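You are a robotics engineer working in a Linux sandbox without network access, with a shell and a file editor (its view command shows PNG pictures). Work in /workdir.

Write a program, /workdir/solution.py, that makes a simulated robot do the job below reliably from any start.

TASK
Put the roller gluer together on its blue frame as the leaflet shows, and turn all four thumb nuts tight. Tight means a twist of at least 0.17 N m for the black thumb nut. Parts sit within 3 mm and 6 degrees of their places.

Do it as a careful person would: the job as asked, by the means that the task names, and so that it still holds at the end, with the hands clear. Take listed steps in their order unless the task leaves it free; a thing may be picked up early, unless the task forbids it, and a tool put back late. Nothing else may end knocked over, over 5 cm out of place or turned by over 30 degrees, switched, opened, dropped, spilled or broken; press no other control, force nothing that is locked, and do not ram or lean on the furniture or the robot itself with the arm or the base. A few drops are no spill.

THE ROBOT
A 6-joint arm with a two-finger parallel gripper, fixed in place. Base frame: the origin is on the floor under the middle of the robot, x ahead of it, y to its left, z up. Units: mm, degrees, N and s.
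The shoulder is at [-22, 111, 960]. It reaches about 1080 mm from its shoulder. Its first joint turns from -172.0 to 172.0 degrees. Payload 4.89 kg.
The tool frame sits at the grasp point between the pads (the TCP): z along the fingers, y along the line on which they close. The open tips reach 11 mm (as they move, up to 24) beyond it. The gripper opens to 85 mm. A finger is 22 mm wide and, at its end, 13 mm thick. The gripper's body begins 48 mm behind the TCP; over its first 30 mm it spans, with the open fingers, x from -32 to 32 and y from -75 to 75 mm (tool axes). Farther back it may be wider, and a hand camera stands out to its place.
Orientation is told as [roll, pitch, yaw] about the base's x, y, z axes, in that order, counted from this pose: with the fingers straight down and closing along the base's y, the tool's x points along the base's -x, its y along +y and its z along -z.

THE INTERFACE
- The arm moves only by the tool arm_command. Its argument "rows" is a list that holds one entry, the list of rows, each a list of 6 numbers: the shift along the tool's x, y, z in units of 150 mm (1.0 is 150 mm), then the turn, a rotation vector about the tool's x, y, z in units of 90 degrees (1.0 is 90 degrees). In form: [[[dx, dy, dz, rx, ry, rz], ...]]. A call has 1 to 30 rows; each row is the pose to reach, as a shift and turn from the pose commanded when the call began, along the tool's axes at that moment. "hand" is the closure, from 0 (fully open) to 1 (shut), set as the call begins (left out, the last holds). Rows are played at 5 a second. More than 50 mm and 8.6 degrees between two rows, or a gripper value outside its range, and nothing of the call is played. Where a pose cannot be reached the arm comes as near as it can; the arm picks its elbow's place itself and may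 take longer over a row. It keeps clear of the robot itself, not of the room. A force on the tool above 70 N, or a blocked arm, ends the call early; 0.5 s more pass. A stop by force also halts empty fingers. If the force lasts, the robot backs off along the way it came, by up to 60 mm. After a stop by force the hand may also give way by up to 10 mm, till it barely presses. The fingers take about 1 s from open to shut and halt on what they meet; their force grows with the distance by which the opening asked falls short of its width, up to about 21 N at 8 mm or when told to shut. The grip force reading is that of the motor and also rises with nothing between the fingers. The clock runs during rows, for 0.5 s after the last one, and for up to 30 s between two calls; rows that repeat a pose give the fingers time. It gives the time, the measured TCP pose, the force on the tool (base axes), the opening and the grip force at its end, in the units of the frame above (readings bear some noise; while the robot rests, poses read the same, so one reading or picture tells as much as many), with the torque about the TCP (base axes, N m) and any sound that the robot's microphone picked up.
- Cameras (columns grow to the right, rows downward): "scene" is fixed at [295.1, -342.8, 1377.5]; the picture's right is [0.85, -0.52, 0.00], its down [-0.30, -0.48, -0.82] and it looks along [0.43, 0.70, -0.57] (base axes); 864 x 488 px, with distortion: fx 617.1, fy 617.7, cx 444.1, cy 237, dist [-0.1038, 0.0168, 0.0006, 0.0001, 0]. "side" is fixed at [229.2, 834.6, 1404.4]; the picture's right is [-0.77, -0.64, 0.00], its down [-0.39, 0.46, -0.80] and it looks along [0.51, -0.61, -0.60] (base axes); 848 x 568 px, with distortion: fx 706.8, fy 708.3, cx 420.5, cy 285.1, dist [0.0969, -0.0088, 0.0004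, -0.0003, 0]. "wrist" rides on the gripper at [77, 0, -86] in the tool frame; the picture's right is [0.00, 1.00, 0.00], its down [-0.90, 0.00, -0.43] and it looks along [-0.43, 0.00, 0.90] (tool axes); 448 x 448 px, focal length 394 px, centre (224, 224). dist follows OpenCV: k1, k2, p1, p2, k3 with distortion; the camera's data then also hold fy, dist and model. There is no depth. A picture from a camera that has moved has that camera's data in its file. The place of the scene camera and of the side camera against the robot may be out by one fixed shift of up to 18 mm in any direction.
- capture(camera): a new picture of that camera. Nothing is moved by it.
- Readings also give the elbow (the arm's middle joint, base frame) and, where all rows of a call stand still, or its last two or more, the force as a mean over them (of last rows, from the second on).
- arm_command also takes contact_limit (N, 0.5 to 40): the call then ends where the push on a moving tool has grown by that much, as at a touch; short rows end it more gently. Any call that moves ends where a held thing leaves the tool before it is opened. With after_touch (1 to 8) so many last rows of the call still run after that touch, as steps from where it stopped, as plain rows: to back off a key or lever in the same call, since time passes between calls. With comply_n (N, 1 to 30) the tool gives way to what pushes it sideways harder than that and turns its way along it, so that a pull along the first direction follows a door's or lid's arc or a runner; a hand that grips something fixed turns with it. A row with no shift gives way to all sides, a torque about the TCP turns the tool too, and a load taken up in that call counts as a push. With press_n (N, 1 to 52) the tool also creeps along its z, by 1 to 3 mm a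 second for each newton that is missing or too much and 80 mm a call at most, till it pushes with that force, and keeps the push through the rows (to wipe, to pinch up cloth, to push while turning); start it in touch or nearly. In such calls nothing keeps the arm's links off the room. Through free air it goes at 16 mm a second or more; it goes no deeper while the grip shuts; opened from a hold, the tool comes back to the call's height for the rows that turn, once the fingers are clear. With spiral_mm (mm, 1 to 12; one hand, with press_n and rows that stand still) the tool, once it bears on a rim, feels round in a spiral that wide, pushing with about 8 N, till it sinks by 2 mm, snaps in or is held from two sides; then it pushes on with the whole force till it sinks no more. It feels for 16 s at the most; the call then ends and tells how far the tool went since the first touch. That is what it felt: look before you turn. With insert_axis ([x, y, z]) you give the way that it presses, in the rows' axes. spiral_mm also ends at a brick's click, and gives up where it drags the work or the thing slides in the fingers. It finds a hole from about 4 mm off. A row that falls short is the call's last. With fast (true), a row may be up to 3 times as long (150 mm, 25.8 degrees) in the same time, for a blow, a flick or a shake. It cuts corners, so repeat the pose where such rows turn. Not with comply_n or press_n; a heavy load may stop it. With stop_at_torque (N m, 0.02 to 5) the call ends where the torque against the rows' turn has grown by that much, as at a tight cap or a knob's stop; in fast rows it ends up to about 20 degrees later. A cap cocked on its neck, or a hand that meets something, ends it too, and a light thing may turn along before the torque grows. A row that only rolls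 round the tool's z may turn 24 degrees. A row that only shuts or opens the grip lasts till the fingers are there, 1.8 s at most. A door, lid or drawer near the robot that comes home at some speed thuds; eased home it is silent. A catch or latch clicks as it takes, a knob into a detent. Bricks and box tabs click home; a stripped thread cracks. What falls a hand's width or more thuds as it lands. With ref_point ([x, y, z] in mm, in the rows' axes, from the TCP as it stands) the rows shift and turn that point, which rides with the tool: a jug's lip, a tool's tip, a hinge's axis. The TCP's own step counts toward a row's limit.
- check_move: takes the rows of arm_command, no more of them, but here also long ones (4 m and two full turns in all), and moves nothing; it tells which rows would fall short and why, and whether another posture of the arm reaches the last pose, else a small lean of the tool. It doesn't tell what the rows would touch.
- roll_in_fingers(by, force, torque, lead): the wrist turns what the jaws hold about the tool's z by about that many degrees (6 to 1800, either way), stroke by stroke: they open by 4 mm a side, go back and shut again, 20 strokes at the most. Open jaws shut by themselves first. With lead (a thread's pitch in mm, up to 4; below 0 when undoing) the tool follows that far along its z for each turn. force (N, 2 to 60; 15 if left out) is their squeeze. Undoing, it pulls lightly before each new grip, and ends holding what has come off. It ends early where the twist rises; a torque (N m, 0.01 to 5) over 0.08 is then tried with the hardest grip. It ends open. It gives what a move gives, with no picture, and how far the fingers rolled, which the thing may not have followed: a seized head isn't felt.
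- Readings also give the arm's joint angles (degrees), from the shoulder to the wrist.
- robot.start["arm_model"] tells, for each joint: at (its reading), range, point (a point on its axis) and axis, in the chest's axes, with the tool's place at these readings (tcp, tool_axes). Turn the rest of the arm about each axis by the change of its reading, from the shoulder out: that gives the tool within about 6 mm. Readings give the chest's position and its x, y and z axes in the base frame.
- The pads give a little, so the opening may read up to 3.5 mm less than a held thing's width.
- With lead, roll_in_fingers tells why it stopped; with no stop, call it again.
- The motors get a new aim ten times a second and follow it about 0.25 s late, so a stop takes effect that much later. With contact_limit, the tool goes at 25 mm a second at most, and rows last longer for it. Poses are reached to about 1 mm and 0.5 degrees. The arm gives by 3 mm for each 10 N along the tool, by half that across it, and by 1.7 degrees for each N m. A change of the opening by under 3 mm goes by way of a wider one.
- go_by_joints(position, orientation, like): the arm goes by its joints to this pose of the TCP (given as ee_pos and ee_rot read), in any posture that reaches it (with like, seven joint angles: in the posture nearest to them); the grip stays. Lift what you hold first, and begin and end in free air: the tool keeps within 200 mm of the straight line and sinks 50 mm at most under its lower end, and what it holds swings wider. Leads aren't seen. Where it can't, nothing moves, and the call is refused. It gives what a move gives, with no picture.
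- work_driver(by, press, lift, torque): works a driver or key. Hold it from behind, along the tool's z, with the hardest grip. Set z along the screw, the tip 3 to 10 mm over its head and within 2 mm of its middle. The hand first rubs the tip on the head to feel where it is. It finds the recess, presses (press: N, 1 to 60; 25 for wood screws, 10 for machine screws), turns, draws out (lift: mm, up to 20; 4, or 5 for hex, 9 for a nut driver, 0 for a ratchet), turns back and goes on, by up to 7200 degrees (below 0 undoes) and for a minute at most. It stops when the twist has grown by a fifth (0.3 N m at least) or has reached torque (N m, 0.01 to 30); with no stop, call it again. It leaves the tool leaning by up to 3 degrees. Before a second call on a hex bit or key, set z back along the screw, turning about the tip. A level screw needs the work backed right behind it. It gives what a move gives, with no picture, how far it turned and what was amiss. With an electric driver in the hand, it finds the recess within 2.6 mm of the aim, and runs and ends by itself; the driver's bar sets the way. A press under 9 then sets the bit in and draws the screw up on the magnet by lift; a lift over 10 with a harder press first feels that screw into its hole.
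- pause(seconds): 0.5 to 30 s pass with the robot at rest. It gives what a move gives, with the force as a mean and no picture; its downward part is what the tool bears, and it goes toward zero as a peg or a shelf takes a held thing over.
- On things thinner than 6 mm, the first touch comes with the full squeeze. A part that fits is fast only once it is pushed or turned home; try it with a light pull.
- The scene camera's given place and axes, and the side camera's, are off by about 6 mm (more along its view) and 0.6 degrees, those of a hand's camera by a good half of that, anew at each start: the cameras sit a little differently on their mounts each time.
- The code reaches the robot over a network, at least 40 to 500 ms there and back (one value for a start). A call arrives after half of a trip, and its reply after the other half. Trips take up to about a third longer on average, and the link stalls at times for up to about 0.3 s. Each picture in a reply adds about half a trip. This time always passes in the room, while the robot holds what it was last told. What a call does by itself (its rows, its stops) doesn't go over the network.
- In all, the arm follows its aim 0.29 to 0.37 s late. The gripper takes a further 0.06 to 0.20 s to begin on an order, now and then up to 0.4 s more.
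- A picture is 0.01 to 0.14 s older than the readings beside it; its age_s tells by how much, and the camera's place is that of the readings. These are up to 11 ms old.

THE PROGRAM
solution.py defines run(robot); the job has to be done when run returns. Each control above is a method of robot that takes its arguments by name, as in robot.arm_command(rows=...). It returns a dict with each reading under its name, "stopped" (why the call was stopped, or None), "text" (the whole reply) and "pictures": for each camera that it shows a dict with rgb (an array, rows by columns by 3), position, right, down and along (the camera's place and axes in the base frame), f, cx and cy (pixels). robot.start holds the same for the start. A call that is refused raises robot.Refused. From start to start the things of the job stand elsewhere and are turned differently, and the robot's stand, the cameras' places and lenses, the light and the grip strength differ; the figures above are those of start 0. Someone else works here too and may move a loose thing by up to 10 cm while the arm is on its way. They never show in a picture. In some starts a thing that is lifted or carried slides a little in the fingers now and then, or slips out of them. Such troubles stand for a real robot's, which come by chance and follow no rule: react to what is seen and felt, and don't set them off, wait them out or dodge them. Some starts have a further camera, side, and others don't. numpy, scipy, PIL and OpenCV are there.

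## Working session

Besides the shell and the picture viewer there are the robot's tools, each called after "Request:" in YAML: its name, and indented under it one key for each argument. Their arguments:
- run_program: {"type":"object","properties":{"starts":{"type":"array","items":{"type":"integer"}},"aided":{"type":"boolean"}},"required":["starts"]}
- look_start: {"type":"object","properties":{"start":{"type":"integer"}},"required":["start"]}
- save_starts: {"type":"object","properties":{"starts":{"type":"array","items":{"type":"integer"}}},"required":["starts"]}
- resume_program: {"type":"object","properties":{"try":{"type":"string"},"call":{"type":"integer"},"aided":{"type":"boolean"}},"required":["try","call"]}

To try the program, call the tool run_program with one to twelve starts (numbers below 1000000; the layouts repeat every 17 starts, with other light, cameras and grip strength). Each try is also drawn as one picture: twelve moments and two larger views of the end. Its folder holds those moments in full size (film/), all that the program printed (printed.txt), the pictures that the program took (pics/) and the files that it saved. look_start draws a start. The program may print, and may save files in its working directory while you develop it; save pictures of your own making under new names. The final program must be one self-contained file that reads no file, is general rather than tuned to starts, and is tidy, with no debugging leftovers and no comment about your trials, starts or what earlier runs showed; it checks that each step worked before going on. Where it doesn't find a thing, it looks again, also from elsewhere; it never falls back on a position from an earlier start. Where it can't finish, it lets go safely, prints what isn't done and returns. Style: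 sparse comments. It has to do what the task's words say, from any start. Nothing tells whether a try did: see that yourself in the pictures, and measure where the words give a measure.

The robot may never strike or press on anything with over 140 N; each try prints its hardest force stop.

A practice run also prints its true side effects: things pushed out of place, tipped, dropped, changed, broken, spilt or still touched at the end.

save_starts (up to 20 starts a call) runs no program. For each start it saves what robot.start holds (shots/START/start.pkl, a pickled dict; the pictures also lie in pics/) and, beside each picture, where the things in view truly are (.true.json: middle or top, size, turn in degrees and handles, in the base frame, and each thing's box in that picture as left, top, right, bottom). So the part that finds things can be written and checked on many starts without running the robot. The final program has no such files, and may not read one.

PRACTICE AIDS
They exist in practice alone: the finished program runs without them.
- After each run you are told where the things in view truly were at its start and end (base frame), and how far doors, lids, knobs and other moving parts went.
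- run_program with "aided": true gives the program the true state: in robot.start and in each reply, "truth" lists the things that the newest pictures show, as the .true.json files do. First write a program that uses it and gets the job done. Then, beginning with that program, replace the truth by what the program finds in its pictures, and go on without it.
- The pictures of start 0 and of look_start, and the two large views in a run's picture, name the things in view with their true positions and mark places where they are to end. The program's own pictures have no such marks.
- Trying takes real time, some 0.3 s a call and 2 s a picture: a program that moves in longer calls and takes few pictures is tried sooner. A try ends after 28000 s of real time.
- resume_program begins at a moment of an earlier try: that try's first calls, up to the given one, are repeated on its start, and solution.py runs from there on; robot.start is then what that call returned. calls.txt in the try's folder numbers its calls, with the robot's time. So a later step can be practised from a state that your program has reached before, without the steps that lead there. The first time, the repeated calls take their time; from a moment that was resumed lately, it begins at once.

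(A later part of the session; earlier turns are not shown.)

View /tmp/a.png

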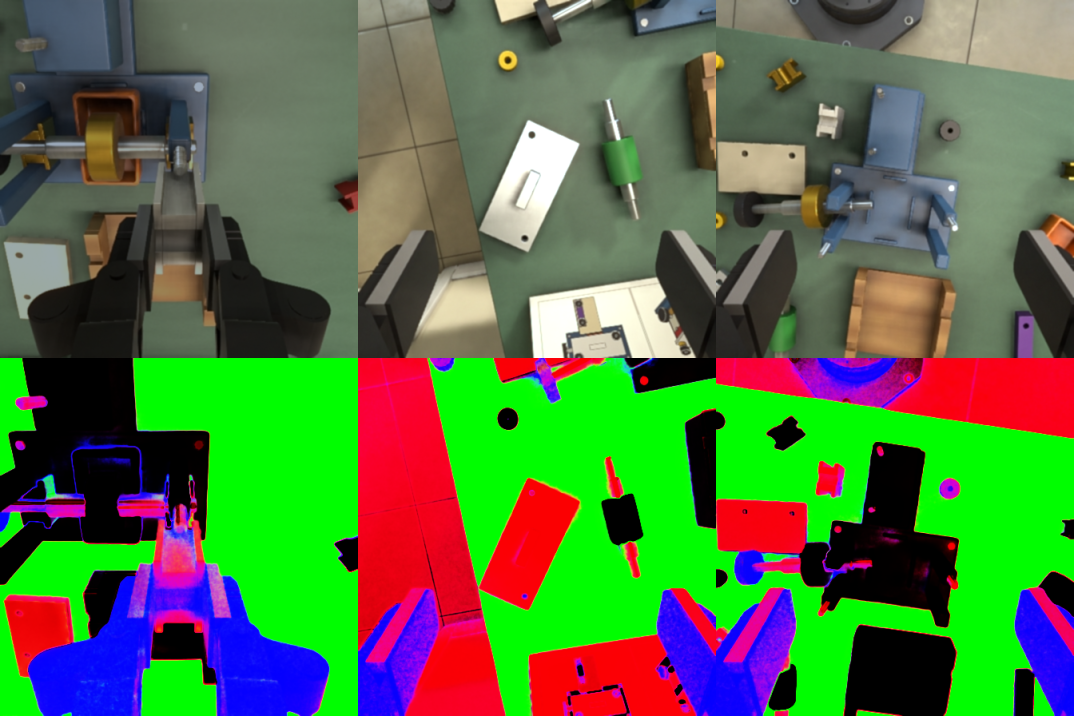

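```bash
cd /workdir && wc -l src/*.py && cat src/a_geom.py src/b_model.py
```

```text
  214 src/a_geom.py
  151 src/b_model.py
  137 src/c_arm.py
  293 src/d_vision.py
  202 src/e_world.py
  153 src/f_plan.py
  427 src/g_job.py
 1577 total
import collections
import contextlib
import copy
import functools
import itertools
import math

import cv2
import numpy as np
from scipy import ndimage
from scipy.spatial.transform import Rotation

X, Y, Z = np.eye(3)
DOWN = np.diag([-1.0, 1.0, -1.0])


# ---------------------------------------------------------------- poses

def turn(axis, degrees):
    return Rotation.from_rotvec(np.asarray(axis, float) * degrees, degrees=True).as_matrix()


def pose(p=(0, 0, 0), R=None):
    T = np.eye(4)
    T[:3, 3] = p
    if R is not None:
        T[:3, :3] = R
    return T


def flat(x, y, z, yaw=0.0):
    return pose((x, y, z), turn(Z, yaw))


def inv(T):
    return pose(-T[:3, :3].T @ T[:3, 3], T[:3, :3].T)


def apply(T, points):
    return np.asarray(points, float) @ T[:3, :3].T + T[:3, 3]


def shifted(T, by):
    return pose(T[:3, 3] + by, T[:3, :3])


def nudged(T, d):
    """T shifted by d[:3] and turned about its own origin by d[3:] degrees, in the outer axes."""
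    return pose(T[:3, 3] + d[:3], turn(d[3:], 1) @ T[:3, :3])


def rotvec(R):
    return Rotation.from_matrix(R).as_rotvec(degrees=True)


def norm(v):
    return math.hypot(*v)


def cross(a, b):
    return np.array([a[1] * b[2] - a[2] * b[1], a[2] * b[0] - a[0] * b[2], a[0] * b[1] - a[1] * b[0]])


def unit(v):
    return np.asarray(v, float) / max(norm(v), 1e-12)


def angle(a, b):
    return math.degrees(math.acos(np.clip(unit(a) @ unit(b), -1, 1)))


def yaw_of(v):
    return math.degrees(math.atan2(v[1], v[0]))


def gap(A, B):
    return norm(A[:3, 3] - B[:3, 3]), norm(rotvec(A[:3, :3] @ B[:3, :3].T))


# ---------------------------------------------------------------- solids

class Box:
    def __init__(self, centre, size, paint=None):
        self.c, self.h, self.paint = np.array(centre, float), np.array(size, float) / 2, paint

    def distance(self, p):
        q = np.abs(p - self.c) - self.h
        return np.linalg.norm(np.maximum(q, 0), axis=-1) + np.minimum(q.max(-1), 0)

    def span(self, o, d):
        middle, half = (self.c[:, None] - o) / d, self.h[:, None] / np.abs(d)
        return (middle - half).max(0), (middle + half).min(0)

    def edges(self, step):
        for k in range(3):
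            n = max(2, round(2 * self.h[k] / step))
            for i in (-1, 1):
                for j in (-1, 1):
                    p = np.tile(np.roll([0.0, i, j], k), (n, 1))
                    p[:, k] = (np.arange(n) + 0.5) * 2 / n - 1
                    yield self.c + p * self.h, np.tile(np.eye(3)[k], (n, 1))

    def outline(self, eye, step):
        return []

    def skin(self, step):
        axes = [np.linspace(-1, 1, max(2, math.ceil(2 * h / step) + 1)) for h in self.h]
        g = np.stack(np.meshgrid(*axes), -1).reshape(-1, 3)
        return self.c + g[np.abs(g).max(1) > 0.999] * self.h


class Cyl:
    def __init__(self, centre, axis, diameter, length, paint=None):
        self.c, self.k, self.r, self.l, self.paint = np.array(centre, float), axis, diameter / 2, length / 2, paint
        self.a, self.u, self.v = np.roll(np.eye(3), -axis, 0)

    def distance(self, p):
        p = p - self.c
        a, b = np.hypot(p @ self.u, p @ self.v) - self.r, np.abs(p[..., self.k]) - self.l
        return np.hypot(np.maximum(a, 0), np.maximum(b, 0)) + np.minimum(np.maximum(a, b), 0)

    def span(self, o, d):
        (oa, ou, ov), (da, du, dv) = ([w[(self.k + i) % 3] for i in range(3)] for w in (o - self.c[:, None], d))
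        a, b = du * du + dv * dv, ou * du + ov * dv
        root = a * self.r ** 2 - (ou * dv - ov * du) ** 2
        s, middle, half = np.sqrt(np.maximum(root, 0)), -oa / da, self.l / np.abs(da)
        return np.maximum((-b - s) / a, middle - half), np.where(root > 0, np.minimum((s - b) / a, middle + half), -1e9)

    def ring(self, step):
        t = np.linspace(0, 2 * np.pi, max(12, round(2 * np.pi * self.r / step)), endpoint=False)[:, None] + 0.1
        return np.cos(t) * self.u + np.sin(t) * self.v

    def edges(self, step):
        out = self.ring(step)
        for end in (-1, 1):
            yield self.c + end * self.l * self.a + self.r * out, np.cross(self.a, out)

    def outline(self, eye, step):
        e = eye - self.c
        e = e - (e @ self.a) * self.a
        if norm(e) < 1.2 * self.r:
            return []
        n = max(2, round(2 * self.l / step))
        line = self.c + ((np.arange(n) + 0.5) * 2 / n - 1)[:, None] * self.l * self.a
        cos = self.r / norm(e)
        side = np.cross(self.a, unit(e)) * math.sqrt(1 - cos * cos)
        return [(line + self.r * (cos * unit(e) + s * side), np.tile(self.a, (n, 1))) for s in (-1, 1)]

    def skin(self, step):
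        out = self.ring(step)
        along = np.linspace(-self.l, self.l, max(2, math.ceil(2 * self.l / step) + 1))
        rings = [(t, self.r) for t in along] + [(t, r) for t in along[[0, -1]] for r in np.arange(self.r - step, 0, -step)]
        return self.c + np.concatenate([t * self.a + r * out for t, r in rings])


class Shape:
    """A union of boxes and cylinders, less some cuts."""

    def __init__(self, solids, cuts=(), step=2.0):
        self.solids, self.cuts, self.step = solids, cuts, step
        found = [(p, t, np.full(len(p), i if i < len(solids) else 0))
                 for i, s in enumerate([*solids, *cuts]) for p, t in s.edges(step)]
        p, t, owner = map(np.concatenate, zip(*found))
        u = np.cross(t, np.where(np.abs(t[:, 2:]) > 0.9, X, Z))
        u = np.where(np.abs(t[:, :1]) + np.abs(t[:, 2:]) < 1e-6, X, u)
        u /= np.linalg.norm(u, axis=1, keepdims=True)
        v = np.cross(t, u)
        filled = sum(self.distance(p + 0.4 * (math.cos(a) * u + math.sin(a) * v)) < 0
                     for a in (np.arange(8) + 0.5) * np.pi / 4)
        crease = filled % 4 != 0
        self.points, self.tangents, self.owner = p[crease], t[crease], owner[crease]
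        skin = np.concatenate([s.skin(4.0) for s in solids])
        self.skin = skin[self.distance(skin) < 0.005]
        self.lo, self.hi = self.skin.min(0), self.skin.max(0)
        self.radius = float(np.linalg.norm(self.skin, axis=1).max())
        self.bounds = Box((self.lo + self.hi) / 2, self.hi - self.lo + 1)
        self.corners = np.stack(np.meshgrid(*zip(self.lo, self.hi)), -1).reshape(-1, 3)

    def distance(self, p):
        d = np.min([s.distance(p) for s in self.solids], 0)
        for cut in self.cuts:
            d = np.maximum(d, -cut.distance(p))
        return d

    def cast(self, o, d):
        """Where rays o + t d first meet the shape (inf for a miss), and which solid they meet."""
        shape = np.broadcast_shapes(o.shape, d.shape)
        o, d = (np.broadcast_to(w, shape).reshape(-1, 3).T.copy() for w in (o, np.where(np.abs(d) < 1e-7, 1e-7, d)))
        depth, which = np.full(d.shape[1], np.inf), np.zeros(d.shape[1], int)
        near, far = self.bounds.span(o, d)
        close = np.flatnonzero(near < far)
        if len(close):
            o, d, hits = o[:, close], d[:, close], []
            holes = [cut.span(o, d) for cut in self.cuts]
            for solid in self.solids:
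                near, far = solid.span(o, d)
                for a, b in holes:
                    near = np.where((a <= near + 1e-6) & (b > near), b, near)
                hits.append(np.where((near < far - 1e-6) & (far > 0), near, np.inf))
            depth[close], which[close] = np.min(hits, 0), np.argmin(hits, 0)
        return depth.reshape(shape[:-1]), which.reshape(shape[:-1])

    def hides(self, eye, p, slack=0.7):
        d = p - eye
        length = np.sqrt(np.einsum("ij,ij->i", d, d))
        return self.cast(eye, d / length[:, None])[0] < length - slack

    def seen_edges(self, eye):
        found = [(self.points, self.tangents, self.owner)]
        for i, solid in enumerate(self.solids):
            found += [(p, t, np.full(len(p), i)) for p, t in solid.outline(eye, self.step)]
        p, t, owner = map(np.concatenate, zip(*found))
        seen = ~self.hides(eye, p) & (self.distance(p) > -0.2)
        return p[seen], t[seen], owner[seen]


# ---------------------------------------------------------------- the kit

BENCH = 740.0
POST_STUDS = ((52, 19.5), (-52, -19.5))
FEED_STUDS = ((26, -68), (26, -123))


def frame_shape():
    solids = [Box((0, 0, 5.15), (147.2, 88.2, 10.3), "blue"), Box((10.3, -89.7, 5.15), (58.3, 95.2, 10.3), "blue"),
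              Box((11, -92.85, 31.8), (45.3, 79.2, 53.5), "blue")]
    for i in (-1, 1):
        solids += [Box((52 * i, 0, 14.3), (11.6, 30, 18.6), "blue"), Box((24.8 * i, 0, 10.8), (2.1, 38.3, 11.7), "blue"),
                   Box((0, 37.8 * i, 10.8), (28.2, 2.1, 11.7), "blue")]
        for j in (-1, 1):
            solids += [Box((52 * i, 19.5 * j, 55.1), (10.8, 12.7, 100.3), "blue"), Cyl((67 * i, 36 * j, 11), 2, 6.8, 3, "pale")]
    solids += [Cyl((x, y, 114.65), 2, 5.85, 29.3, "pale") for x, y in POST_STUDS]
    solids += [Cyl((x, y, 68.3), 2, 5.85, 36.6, "pale") for x, y in FEED_STUDS]
    return Shape(solids, step=3.0)


def cradle_shape():
    walls = [Box((52 * i, 0, 18.5), (12, 109, 37), "wood") for i in (-1, 1)]
    return Shape([Box((0, 0, 2.8), (116, 109, 5.6), "wood"), *walls],
                 [Box((52 * i, 28 * j, 34), (12.02, 12.4, 6.02)) for i in (-1, 1) for j in (-1, 1)], step=3.0)


def bearing_shape(height, paint, notches):
    flanges = [Box((8.1 * i, 0, 0), (3, 34, height), paint) for i in (-1, 1)]
    cuts = [cut for k in notches for cut in (Cyl((0, 0, height / 2 * k), 0, 10.4, 19.22),
                                             Box((0, 0, (height / 2 + 0.49) * k), (19.22, 10.4, 1)))]
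    return Shape([Box((0, 0, 0), (13.2, 24, height), paint), *flanges], cuts, step=1.5)


def roller_shape(diameter, length, paint, handwheel):
    solids = [Cyl((0, 0, 0), 0, diameter, length, paint), Cyl((0, 0, 0), 0, 16, 82, "pale")]
    if handwheel:
        return Shape(solids + [Cyl((9, 0, 0), 0, 10, 144, "pale"), Cyl((84, 0, 0), 0, 41.6, 11.4, "black")])
    return Shape(solids + [Cyl((0, 0, 0), 0, 10, 126, "pale")])


def holes(places, diameter, depth, z=0):
    return [Cyl((x, y, z), 2, diameter, depth + 0.02) for x, y in places]


def tip_reach(width):
    """How far the finger tips stand beyond the TCP."""
    return np.sqrt(57.15 ** 2 - (np.minimum(width, 86) / 2 - 4.9) ** 2) - 32.5


@functools.lru_cache(None)
def hand_shape(width, whole=True):
    tip, y = tip_reach(width), width / 2
    solids = []
    for i in (-1, 1):
        solids += [Box((0, i * (y + 3.3), tip - 19), (22, 6.6, 38)), Box((0, i * (y + 10), tip - 23), (15, 7, 46)),
                   Box((0, i * (y + 17), tip - 52), (27, 28, 19)), Box((0, i * (y + 7), tip - 48), (39, 13, 18))]
    if whole:
        solids += [Box((0, i * 56, -64), (27, 38, 62)) for i in (-1, 1)]
        solids += [Box((0, 0, -66), (40, 2 * max(y + 8, 38), 36)), Cyl((0, 0, -66), 2, 64, 36), Cyl((0, 0, -163), 2, 78, 158),
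                   Box((79.5, 0, -101.5), (33, 26, 41)), Box((-42, 0, -101.5), (22, 40, 35))]
    return Shape(solids, step=10.0)


class Kind:
    """A sort of part. A grip is (middle, closing axis, width, half size of the patch that the pads can bear on)."""

    def __init__(self, name, count, shape, grips, same, rests, spin=None):
        self.name, self.count, self.shape, self.grips, self.spin = name, count, shape, grips, spin
        self.paint = shape.solids[0].paint
        self.same = [np.eye(3)] + [turn(axis, 180) for axis in same]
        self.rests = [np.eye(3)] + [turn(axis, degrees) for axis, degrees in rests]
        body = shape.solids[0].skin(4.0) if spin is X else shape.skin
        self.radius = math.sqrt(np.ptp(body[:, 0]) * np.ptp(body[:, 1]) / math.pi)

    def resting(self, R, x, y):
        return pose((x, y, -(self.shape.skin @ R[2]).min()), R)


def bearing(name, height, paint, notches):
    grips = [((0, 0, 0), X, 19.2, (0, 17, height / 2)), ((0, 0, 0), Y, 34, (9.6, 0, height / 2))]
    both = len(notches) == 2
    return Kind(name, 2, bearing_shape(height, paint, notches), grips, [Z, X, Y] if both else [Z],
                [(X, 90), (Y, 90)] + ([] if both else [(X, 180)]))


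def roller(name, diameter, length, paint, handwheel):
    grips = [((0, 0, 0), Y, diameter, (length / 2, 0, 0)), ((0, 0, diameter / 4 + 4), X, length, (0, 8, diameter / 4 - 4.5))]
    grips += [((x, 0, 0), Y, 16, (8, 0, 0)) for x in (length / 2 + 14, -length / 2 - 14)]
    return Kind(name, 1, roller_shape(diameter, length, paint, handwheel), grips, [] if handwheel else [Z], [], spin=X)


FRAME, CRADLE = frame_shape(), cradle_shape()
LOWER = bearing("brass lower bearing", 21, "brass", [1])
MIDDLE = bearing("white middle bearing", 41, "pale", [-1, 1])
TOP = bearing("red top bearing", 21, "red", [-1])
GLUE_ROLLER = roller("brass glue roller", 47.6, 17.4, "brass", True)
PRESS_ROLLER = roller("green press roller", 32, 44, "green", False)
PAN = Kind("orange glue pan", 1, Shape([Box((0, 0, 0), (43.6, 69.6, 24), "orange")], [Box((0, 0, 1.3), (38.4, 64.4, 21.42))]),
           [((0, 0, 0), Y, 70, (22, 0, 12)), ((0, 0, 0), X, 44, (0, 35, 12))], [Z], [(X, 180), (Y, 90), (X, 90)])
BRIDGE = Kind("silver bridge plate", 1,
              Shape([Box((0, 0, -9), (128, 58, 8), "pale"), Box((0, 0, 3), (39, 11.6, 20), "pale")], holes(POST_STUDS, 7.6, 8, -9)),
              [((0, 0, 4), Y, 11.6, (19.5, 0, 9)), ((0, 0, -9), Y, 58, (64, 0, 4))], [Z], [(X, 142), (X, 180)])
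FEED = Kind("cream feed plate", 1, Shape([Box((0, 0, 0), (58, 102, 10), "pale")], holes(((17, -36), (17, 19)), 7.5, 10)),
            [((0, 0, 0), X, 58, (0, 51, 5))], [], [(Y, 180)])
BAR = Kind("purple guide bar", 1, Shape([Box((0, 0, 0), (18, 80, 14), "purple")], holes(((0, -27.5), (0, 27.5)), 7.5, 14)),
           [((0, 0, 0), X, 18, (0, 40, 7)), ((0, 0, 0), Z, 14, (9, 40, 0)), ((0, 0, 0), Y, 80, (9, 0, 7))], [Z, X, Y], [(Y, 90)])
BUFFER = Kind("yellow rubber buffer", 2, Shape([Cyl((0, 0, 0), 2, 18, 10, "yellow")], holes([(0, 0)], 7.1, 10), step=1.0),
              [((0, 0, 0), Y, 18, (0, 0, 5))], [X], [(X, 90)], spin=Z)
NUT = Kind("black thumb nut", 4,
           Shape([Cyl((0, 0, 2.35), 2, 22.8, 11.2, "black"), Cyl((0, 0, -5), 2, 13.5, 6, "black")], holes([(0, 0)], 6.1, 16), step=1.0),
           [((0, 0, 2.1), Y, 23.5, (0, 0, 5.9))], [], [(X, 180), (X, 90)], spin=Z)
KINDS = [PRESS_ROLLER, GLUE_ROLLER, PAN, BAR, TOP, BUFFER, LOWER, BRIDGE, FEED, MIDDLE, NUT]


# The leaflet's steps: the part, its place, how far above that it first meets the frame, and how far it may slide down by itself.
Step = collections.namedtuple("Step", "kind goal entry slide", defaults=(0,))
HOVER = 6
STEPS = [Step(PAN, flat(0, 0, 23), 6, 4),
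         *(Step(LOWER, flat(x, 0, 34.5), 83, 28) for x in (-52, 52)),
         Step(GLUE_ROLLER, flat(0, 0, 45), 67),
         *(Step(MIDDLE, flat(x, 0, 65.5), 62) for x in (-52, 52)),
         Step(PRESS_ROLLER, flat(0, 0, 86), 26),
         *(Step(TOP, flat(x, 0, 96.5), 21) for x in (-52, 52)),
         Step(BRIDGE, flat(0, 0, 120), 23),
         *(Step(BUFFER, flat(x, y, 120), 15) for x, y in POST_STUDS),
         *(Step(NUT, flat(x, y, 133), 5) for x, y in POST_STUDS),
         Step(FEED, flat(9, -87, 64), 28.5),
         Step(BAR, flat(26, -95.5, 76), 18.5),
         *(Step(NUT, flat(x, y, 91), 4.5) for x, y in FEED_STUDS)]


class Thing:
    def __init__(self, shape, T, kind=None):
        self.shape, self.T, self.kind = shape, T, kind
        self.fitted, self.tight, self.shunned, self.cached = False, False, [], (None, None)

    def relief(self):
        """The lowest corner of the thing's outline in plan, and its heights from there in cells of 1 mm."""
        if self.cached[0] is not self.T:
            plan = apply(self.T, self.shape.skin)[:, :2]
            lo, hi = np.floor(plan.min(0)).astype(int) - 1, np.ceil(plan.max(0)).astype(int) + 2
            above = np.stack(np.meshgrid(np.arange(lo[0], hi[0]), np.arange(lo[1], hi[1]), [500], indexing="ij"), -1)[:, :, 0]
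            depth = self.shape.cast(apply(inv(self.T), above), -self.T[2, :3])[0]
            self.cached = self.T, (lo, np.maximum(500 - depth, 0))
        return self.cached[1]

    def hides(self, eye, p):
        back = inv(self.T)
        return self.shape.hides(apply(back, eye), apply(back, p))
```

```bash
cd /workdir && cat src/c_arm.py src/f_plan.py
```

```text
# ---------------------------------------------------------------- the arm

UPPER_ARM, FOREARM, SIDE_OFFSET, WRIST_LINK, HAND_LENGTH = 425.0, 392.0, 134.0, 100.0, 242.0
TIGHTENING_TORQUE, THREAD_PITCH = 0.25, 1.0


def closure(width):
    return float(np.clip(1 - width / 85, 0, 1))


class Arm:
    """Poses are told in the working axes, into which origin takes the base frame."""

    def __init__(self, robot):
        self.robot, start = robot, robot.start
        self.origin, self.mount, self.offsets, self.view = flat(0, 0, -BENCH), GIVEN_MOUNT.copy(), [], None
        first_joint = np.array(start["arm_model"]["point"][0]) @ np.array(start["chest axes"])
        self.shoulder = apply(self.origin, start["chest position"] + first_joint)
        self.note(start)

    def note(self, reply):
        self.reading = pose(reply["ee_pos"], Rotation.from_euler("xyz", reply["ee_rot"], degrees=True).as_matrix() @ DOWN)
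        self.width, self.force = reply["grip_width"], self.origin[:3, :3] @ reply["contact_force"]
        self.stopped, self.text = reply.get("stopped"), reply["text"]

    @property
    def tool(self):
        return self.origin @ shifted(self.reading, np.median(self.offsets, 0) if self.offsets else 0)

    def rebase(self, F):
        self.origin, self.shoulder = inv(F) @ self.origin, apply(inv(F), self.shoulder)

    def look(self):
        view = View(self.robot.capture(camera="wrist")["pictures"]["wrist"], self.origin, self.mount, self.width)
        self.offsets.append((inv(self.origin) @ view.tool - self.reading)[:3, 3])
        self.view = view
        return view

    def would_show(self, T, points, others):
        view = copy.copy(self.view)
        view.tool = T
        return view.shows(points, others, border=12).mean()

    def links(self, p, z):
        """For a TCP and tool axis: the arm plane's normal, the last link's direction, and the forearm's end."""
        wrist = p - HAND_LENGTH * z - self.shoulder
        bearing = math.atan2(wrist[1], wrist[0]) - math.asin(SIDE_OFFSET / max(norm(wrist[:2]), SIDE_OFFSET))
        side = np.array([-math.sin(bearing), math.cos(bearing), 0])
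        out = unit(cross(z, side))
        return side, out, wrist - WRIST_LINK * out - SIDE_OFFSET * side

    def roll(self, T):
        out = self.links(T[:3, 3], T[:3, 2])[1]
        return math.degrees(math.atan2(T[:3, 0] @ cross(out, T[:3, 2]), -T[:3, 0] @ out))

    def rolled(self, p, z, roll):
        out = self.links(p, z)[1]
        x = turn(z, roll) @ -out
        return pose(p, np.column_stack([x, cross(z, x), z]))

    def slack(self, T):
        return UPPER_ARM + FOREARM - norm(self.links(T[:3, 3], T[:3, 2])[2])

    def reaches(self, T, spare=1.5):
        side, _, end = self.links(T[:3, 3], T[:3, 2])
        return (norm(end) < UPPER_ARM + FOREARM - spare and end @ cross(side, Z) > 170
                and T[2, 2] < -0.3 and abs(self.roll(T)) < 165)

    def within_reach(self, T):
        return shifted(T, 1.15 * max(1.5 - self.slack(T), 0) * unit((self.shoulder - T[:3, 3]) * (1, 1, 0)))

    def bones(self, T):
        """Points along the middle of the forearm and wrist."""
        side, out, end = self.links(T[:3, 3], T[:3, 2])
        length = min(norm(end), UPPER_ARM + FOREARM)
        ahead = (UPPER_ARM ** 2 - FOREARM ** 2 + length ** 2) / (2 * length)
        elbow = unit(end) * ahead + cross(unit(end), side) * math.sqrt(max(UPPER_ARM ** 2 - ahead ** 2, 0))
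        knee = end + SIDE_OFFSET * side
        return self.shoulder + np.concatenate([np.linspace(elbow, end, 13)[5:-1], np.linspace(end - 20 * side, knee, 5),
                                               np.linspace(knee - 10 * out, knee + WRIST_LINK * out, 4)])

    def line(self, A, B, step, swing=7.0):
        """Poses from A to B on a straight line, rolling the way that the last joint allows."""
        r0, r1 = self.roll(A), self.roll(B)
        if gap(A, B)[1] < 3:
            r1 = r0 + (r1 - r0 + 180) % 360 - 180
        n = max(1, math.ceil(max(norm(B[:3, 3] - A[:3, 3]) / step, gap(A, B)[1] / swing, abs(r1 - r0) / swing)))
        while True:
            poses = [self.rolled(A[:3, 3] + (B - A)[:3, 3] * t, unit(A[:3, 2] + (B - A)[:3, 2] * t), r0 + (r1 - r0) * t)
                     for t in np.arange(1, n + 1) / n]
            if all(gap(a, b)[1] < 8.2 for a, b in zip([A] + poses, poses)) or n > 150:
                return poses
            n += 1 + n // 5

    def play(self, poses, **options):
        """Runs through the poses; False if something ended that early."""
        origin = self.tool
        for i in range(0, len(poses), 30):
            steps = [inv(origin) @ T for T in poses[i:i + 30]]
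            rows = [[float(v) for v in np.r_[D[:3, 3] / 150, rotvec(D[:3, :3]) / 90]] for D in steps]
            self.note(self.robot.arm_command(rows=[rows], **options))
            if self.stopped or "out of reach" in self.text:
                return False
            origin = poses[i + len(rows) - 1]
        return True

    def through(self, path, step, **options):
        """Follows a path in rows of about this length; where it repeats a pose, so do the rows."""
        rows, last, before = [], self.tool, self.tool
        for corner in path:
            if corner is before:
                rows, last = rows + [corner], corner
                continue
            for T in self.line(before, corner, step / 3, 2.7):
                if gap(last, T)[0] > step or gap(last, T)[1] > 8:
                    rows, last = rows + [before], before
                before = T
            before = corner
        return self.play(rows + path[-1:], **options)

    def move(self, T, step=30.0, rest=1, **options):
        return self.play(self.line(self.tool, T, step) + [T] * rest, **options)

    def twist(self, degrees):
        """Screws a nut down; True once it is tight."""
        self.note(self.robot.roll_in_fingers(by=degrees, torque=TIGHTENING_TORQUE, lead=THREAD_PITCH))
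        return "rose to the torque" in self.text

    def feel(self, press, radius):
        """Presses straight down and circles until what is held sinks in."""
        axis = [float(v) for v in -self.tool[2, :3]]
        self.note(self.robot.arm_command(rows=[[[0.0] * 6] * 2], press_n=press, spiral_mm=radius, insert_axis=axis))

    def grip(self, width):
        self.play([self.tool] * 2, hand=closure(width))


# ---------------------------------------------------------------- planning

Plan = collections.namedtuple("Plan", "cost G width opening")
Seat = collections.namedtuple("Seat", "cost place above")
REGRASP, RELEASE, TALLEST_PART = 40, 4, 42
UNDERSIDE = np.array([(x, y, -5 - math.sqrt(41 ** 2 - x * x - y * y))
                      for x in range(-40, 41, 8) for y in range(-40, 41, 8) if math.hypot(x, y) < 41])


def tilt(T):
    return np.degrees(np.arccos(np.clip(-T[..., 2, 2], -1, 1)))


def raised(T, by):
    return shifted(T, by * Z)


@functools.lru_cache(None)
def grasps(kind):
    """Costs, poses of the tool in the part's axes, and widths; a broad, square hold near the part's middle is cheapest."""
    found = []
    spins = [np.eye(4)] if kind.spin is None else [pose(R=turn(kind.spin, a)) for a in range(-90, 90, 15)]
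    skews, flip = {a: flat(0, 0, 0, a) for a in (-30, -15, 15, 30)}, flat(0, 0, 0, 180)
    for rank, (middle, closing, width, half) in enumerate(kind.grips):
        patch = np.stack(np.meshgrid(*(np.linspace(-h, h, 1 + int(2 * h)) for h in half)), -1).reshape(-1, 3)
        for degrees in range(0, 360, 360 if closing is kind.spin else 10 if kind.spin is X else 5):
            z = turn(closing, degrees) @ (-Z if closing is not Z else X)
            x = cross(closing, z)
            across, along = patch @ x, patch @ z
            for depth, aside in itertools.product((3, 5, 6.5, 8, 9.5, 11, 14, 18, 24), (0, -4, 4, -8, 8, -14, 14, -22, 22, -32, 32)):
                tip = along.min() + depth
                touch = (np.abs(across - aside) < 9.5) & (along < tip - 0.9)
                if not touch.any() or tip > along.max() + 14:
                    continue
                bite, breadth = tip - along[touch].min(), max(np.ptp(across[touch]), np.ptp(along[touch]))
                cost = 6 * rank + 0.4 * abs(aside) + 0.2 * max(11 - bite, 0) ** 2 + 0.1 * abs(depth - 12) + 0.4 * max(9 - breadth, 0) ** 2
                G = pose(middle + aside * x + (tip - tip_reach(width)) * z, np.column_stack([x, closing, z]))
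                options = [(cost, S @ G, width) for S in spins if breadth > 3]
                if kind.spin is None and width < 50 and degrees % 15 == 0 and -0.75 < z[2] < -0.45 and breadth > 9:
                    hub = patch[touch].mean(0) + middle
                    options += [(cost + 15 + abs(a), shifted(S @ shifted(G, -hub), hub), width + 0.6 * abs(a)) for a, S in skews.items()]
                found += options + [(c, T @ flip, w) for c, T, w in options]
    return [np.array(column) for column in zip(*found)]


@functools.lru_cache(None)
def equals(kind):
    """The turns that leave the part looking the same."""
    spins = [np.eye(3)] if kind.spin is None else [turn(kind.spin, a) for a in range(0, 360, 15)]
    return np.array([pose(R=S @ R) for R in kind.same for S in spins])


def stances(kind, G):
    """The ways to stand a part on the bench, and what each costs if it is held so; upright is cheapest."""
    turns = np.array([rest @ half @ S[:3, :3] for rest in kind.rests for S in equals(kind)
                      for half in (np.eye(3), turn(Z, 180))[:1 + (abs(rest[2, 2]) < 0.9)]])
    wrong = np.array([min(angle(R[2], S[2, :3]) for S in equals(kind)) for R in turns])
    lean = np.degrees(np.arccos(np.clip(-G[..., :3, 2] @ turns[:, 2].T, -1, 1)))
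    return turns, np.where(lean < 63, wrong + 0.3 * lean + 30 * np.abs(G[..., :3, 1] @ turns[:, 2].T), np.inf)


@functools.lru_cache(None)
def prospects(kind):
    """For each grasp, the tool's least lean over the part's place, and the cost of standing the part on the bench instead."""
    G = grasps(kind)[1]
    return tilt(equals(kind)[::1 if kind.spin is not Z else 24, None] @ G).min(0), stances(kind, G)[1].min(1)


def steepest(kind):
    return 8 if kind is NUT else 32


class Space:
    """Room for the arm among these things."""

    def __init__(self, arm, bench, things):
        self.arm, self.heights = arm, bench.heights(things)
        self.snug, self.easy = grown(self.heights, 2), grown(self.heights, 6)

    def overlap(self, grid, T, points):
        p = apply(T, points)
        return (lookup(grid, p) - p[:, 2]).max()

    def arm_overlap(self, T):
        p = self.arm.bones(T)[:, None] + UNDERSIDE
        return (lookup(self.easy, p) - p[..., 2]).max()

    def cost(self, T, width, opening):
        """What it costs to hold something this wide at T and to open that far there; inf where there is no room."""
        hand = hand_shape(round(opening)).skin + (0, 0, tip_reach(width) - tip_reach(opening))
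        if not self.arm.reaches(T) or self.overlap(self.snug, T, hand) > -1.2 or self.arm_overlap(T) > 0:
            return np.inf
        tight = 4 * (self.overlap(self.easy, T, hand) > -1.2) + max(self.arm_overlap(T) + 15, 0) + max(30 - self.arm.slack(T), 0) / 4
        return tight + (self.arm.roll(T) / 110) ** 2

    def seat(self, step, G, width):
        """How best to put in a part that is held so: the part's pose, and how far above that it has to be let go."""
        places = step.goal @ equals(step.kind)
        best, opening = None, min(width + RELEASE, 85)
        for lean, place in sorted(zip(tilt(places @ G), places), key=lambda item: item[0]):
            if lean > steepest(step.kind) or best and best.cost < 0.6 * lean:
                break
            T = place @ G
            above = max(self.overlap(self.snug, T, hand_shape(round(opening)).skin) + 2, 0) if step.slide else 0
            if above <= step.slide and self.arm.slack(raised(T, step.entry + HOVER)) > 3:
                cost = 0.6 * lean + 0.2 * above + self.cost(raised(T, above), width, opening)
                if cost < (best.cost if best else np.inf):
                    best = Seat(cost, place, above)
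        return best

    def pick(self, thing, step=None, site=None):
        """The best way to take hold of a thing, for this step at this site, or else just to move it."""
        kind = thing.kind
        costs, G, widths = grasps(kind)
        lean, stand = prospects(kind)
        tools = thing.T @ G
        costs = costs + 0.25 * tilt(tools) + 20 * np.abs(tools[:, 2, 1])
        for T in thing.shunned:
            costs = costs + 12 * (np.abs(tools - T)[:, :3] * (8, 8, 8, 0.3) < 1).all((1, 2))
        aside = stand + REGRASP * bool(step)
        direct = (lean < steepest(kind)) & bool(step)
        least = costs + np.where(direct, 0.6 * lean, aside)
        free = (tilt(tools) < 63) & np.isfinite(least)
        for x, y in itertools.product((-11, 11), (-1, 1)):
            tips = np.column_stack(np.broadcast_arrays(x, y * (widths / 2 + 7), tip_reach(widths), 1))
            p = np.einsum("nij,nj->ni", tools, tips)
            free &= lookup(self.snug, p) < p[:, 2] - 1
        best = None
        for i in sorted(np.flatnonzero(free), key=least.item):
            bound = best.cost - 1 if best else np.inf
            if least[i] >= bound:
                break
            openings = np.minimum(widths[i] + np.array([13, 7]), 85)
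            room, opening = min((self.cost(tools[i], widths[i], w) + 3 * k, w) for k, w in enumerate(openings))
            if least[i] + room < bound:
                seat = direct[i] and site.seat(step, G[i], widths[i])
                cost = costs[i] + room + (seat.cost if seat else aside[i])
                if cost < bound:
                    best = Plan(cost, G[i], widths[i], opening)
        return best

    def route(self, A, B, points):
        """The way from A to B as three stretches: straight up, across over what stands between, and straight down."""
        roomy = np.maximum(grown(self.easy, 6), TALLEST_PART)
        across = [A] + self.arm.line(A, B, 12)
        z = [T[2, 3] + max(self.overlap(roomy, T, points) + 10, self.arm_overlap(T), 0) for T in across]
        z = ndimage.maximum_filter1d(z, 3, mode="nearest") if len(z) > 3 else np.full(len(z), max(z))
        z = np.minimum(np.maximum.accumulate(z), np.maximum.accumulate(z[::-1])[::-1])
        across = [raised(T, height - T[2, 3]) for T, height in zip(across, z)]
        stretches = self.arm.line(A, across[0], 10), across, self.arm.line(across[-1], B, 10)
        return [[self.arm.within_reach(T) for T in stretch] for stretch in stretches]
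```

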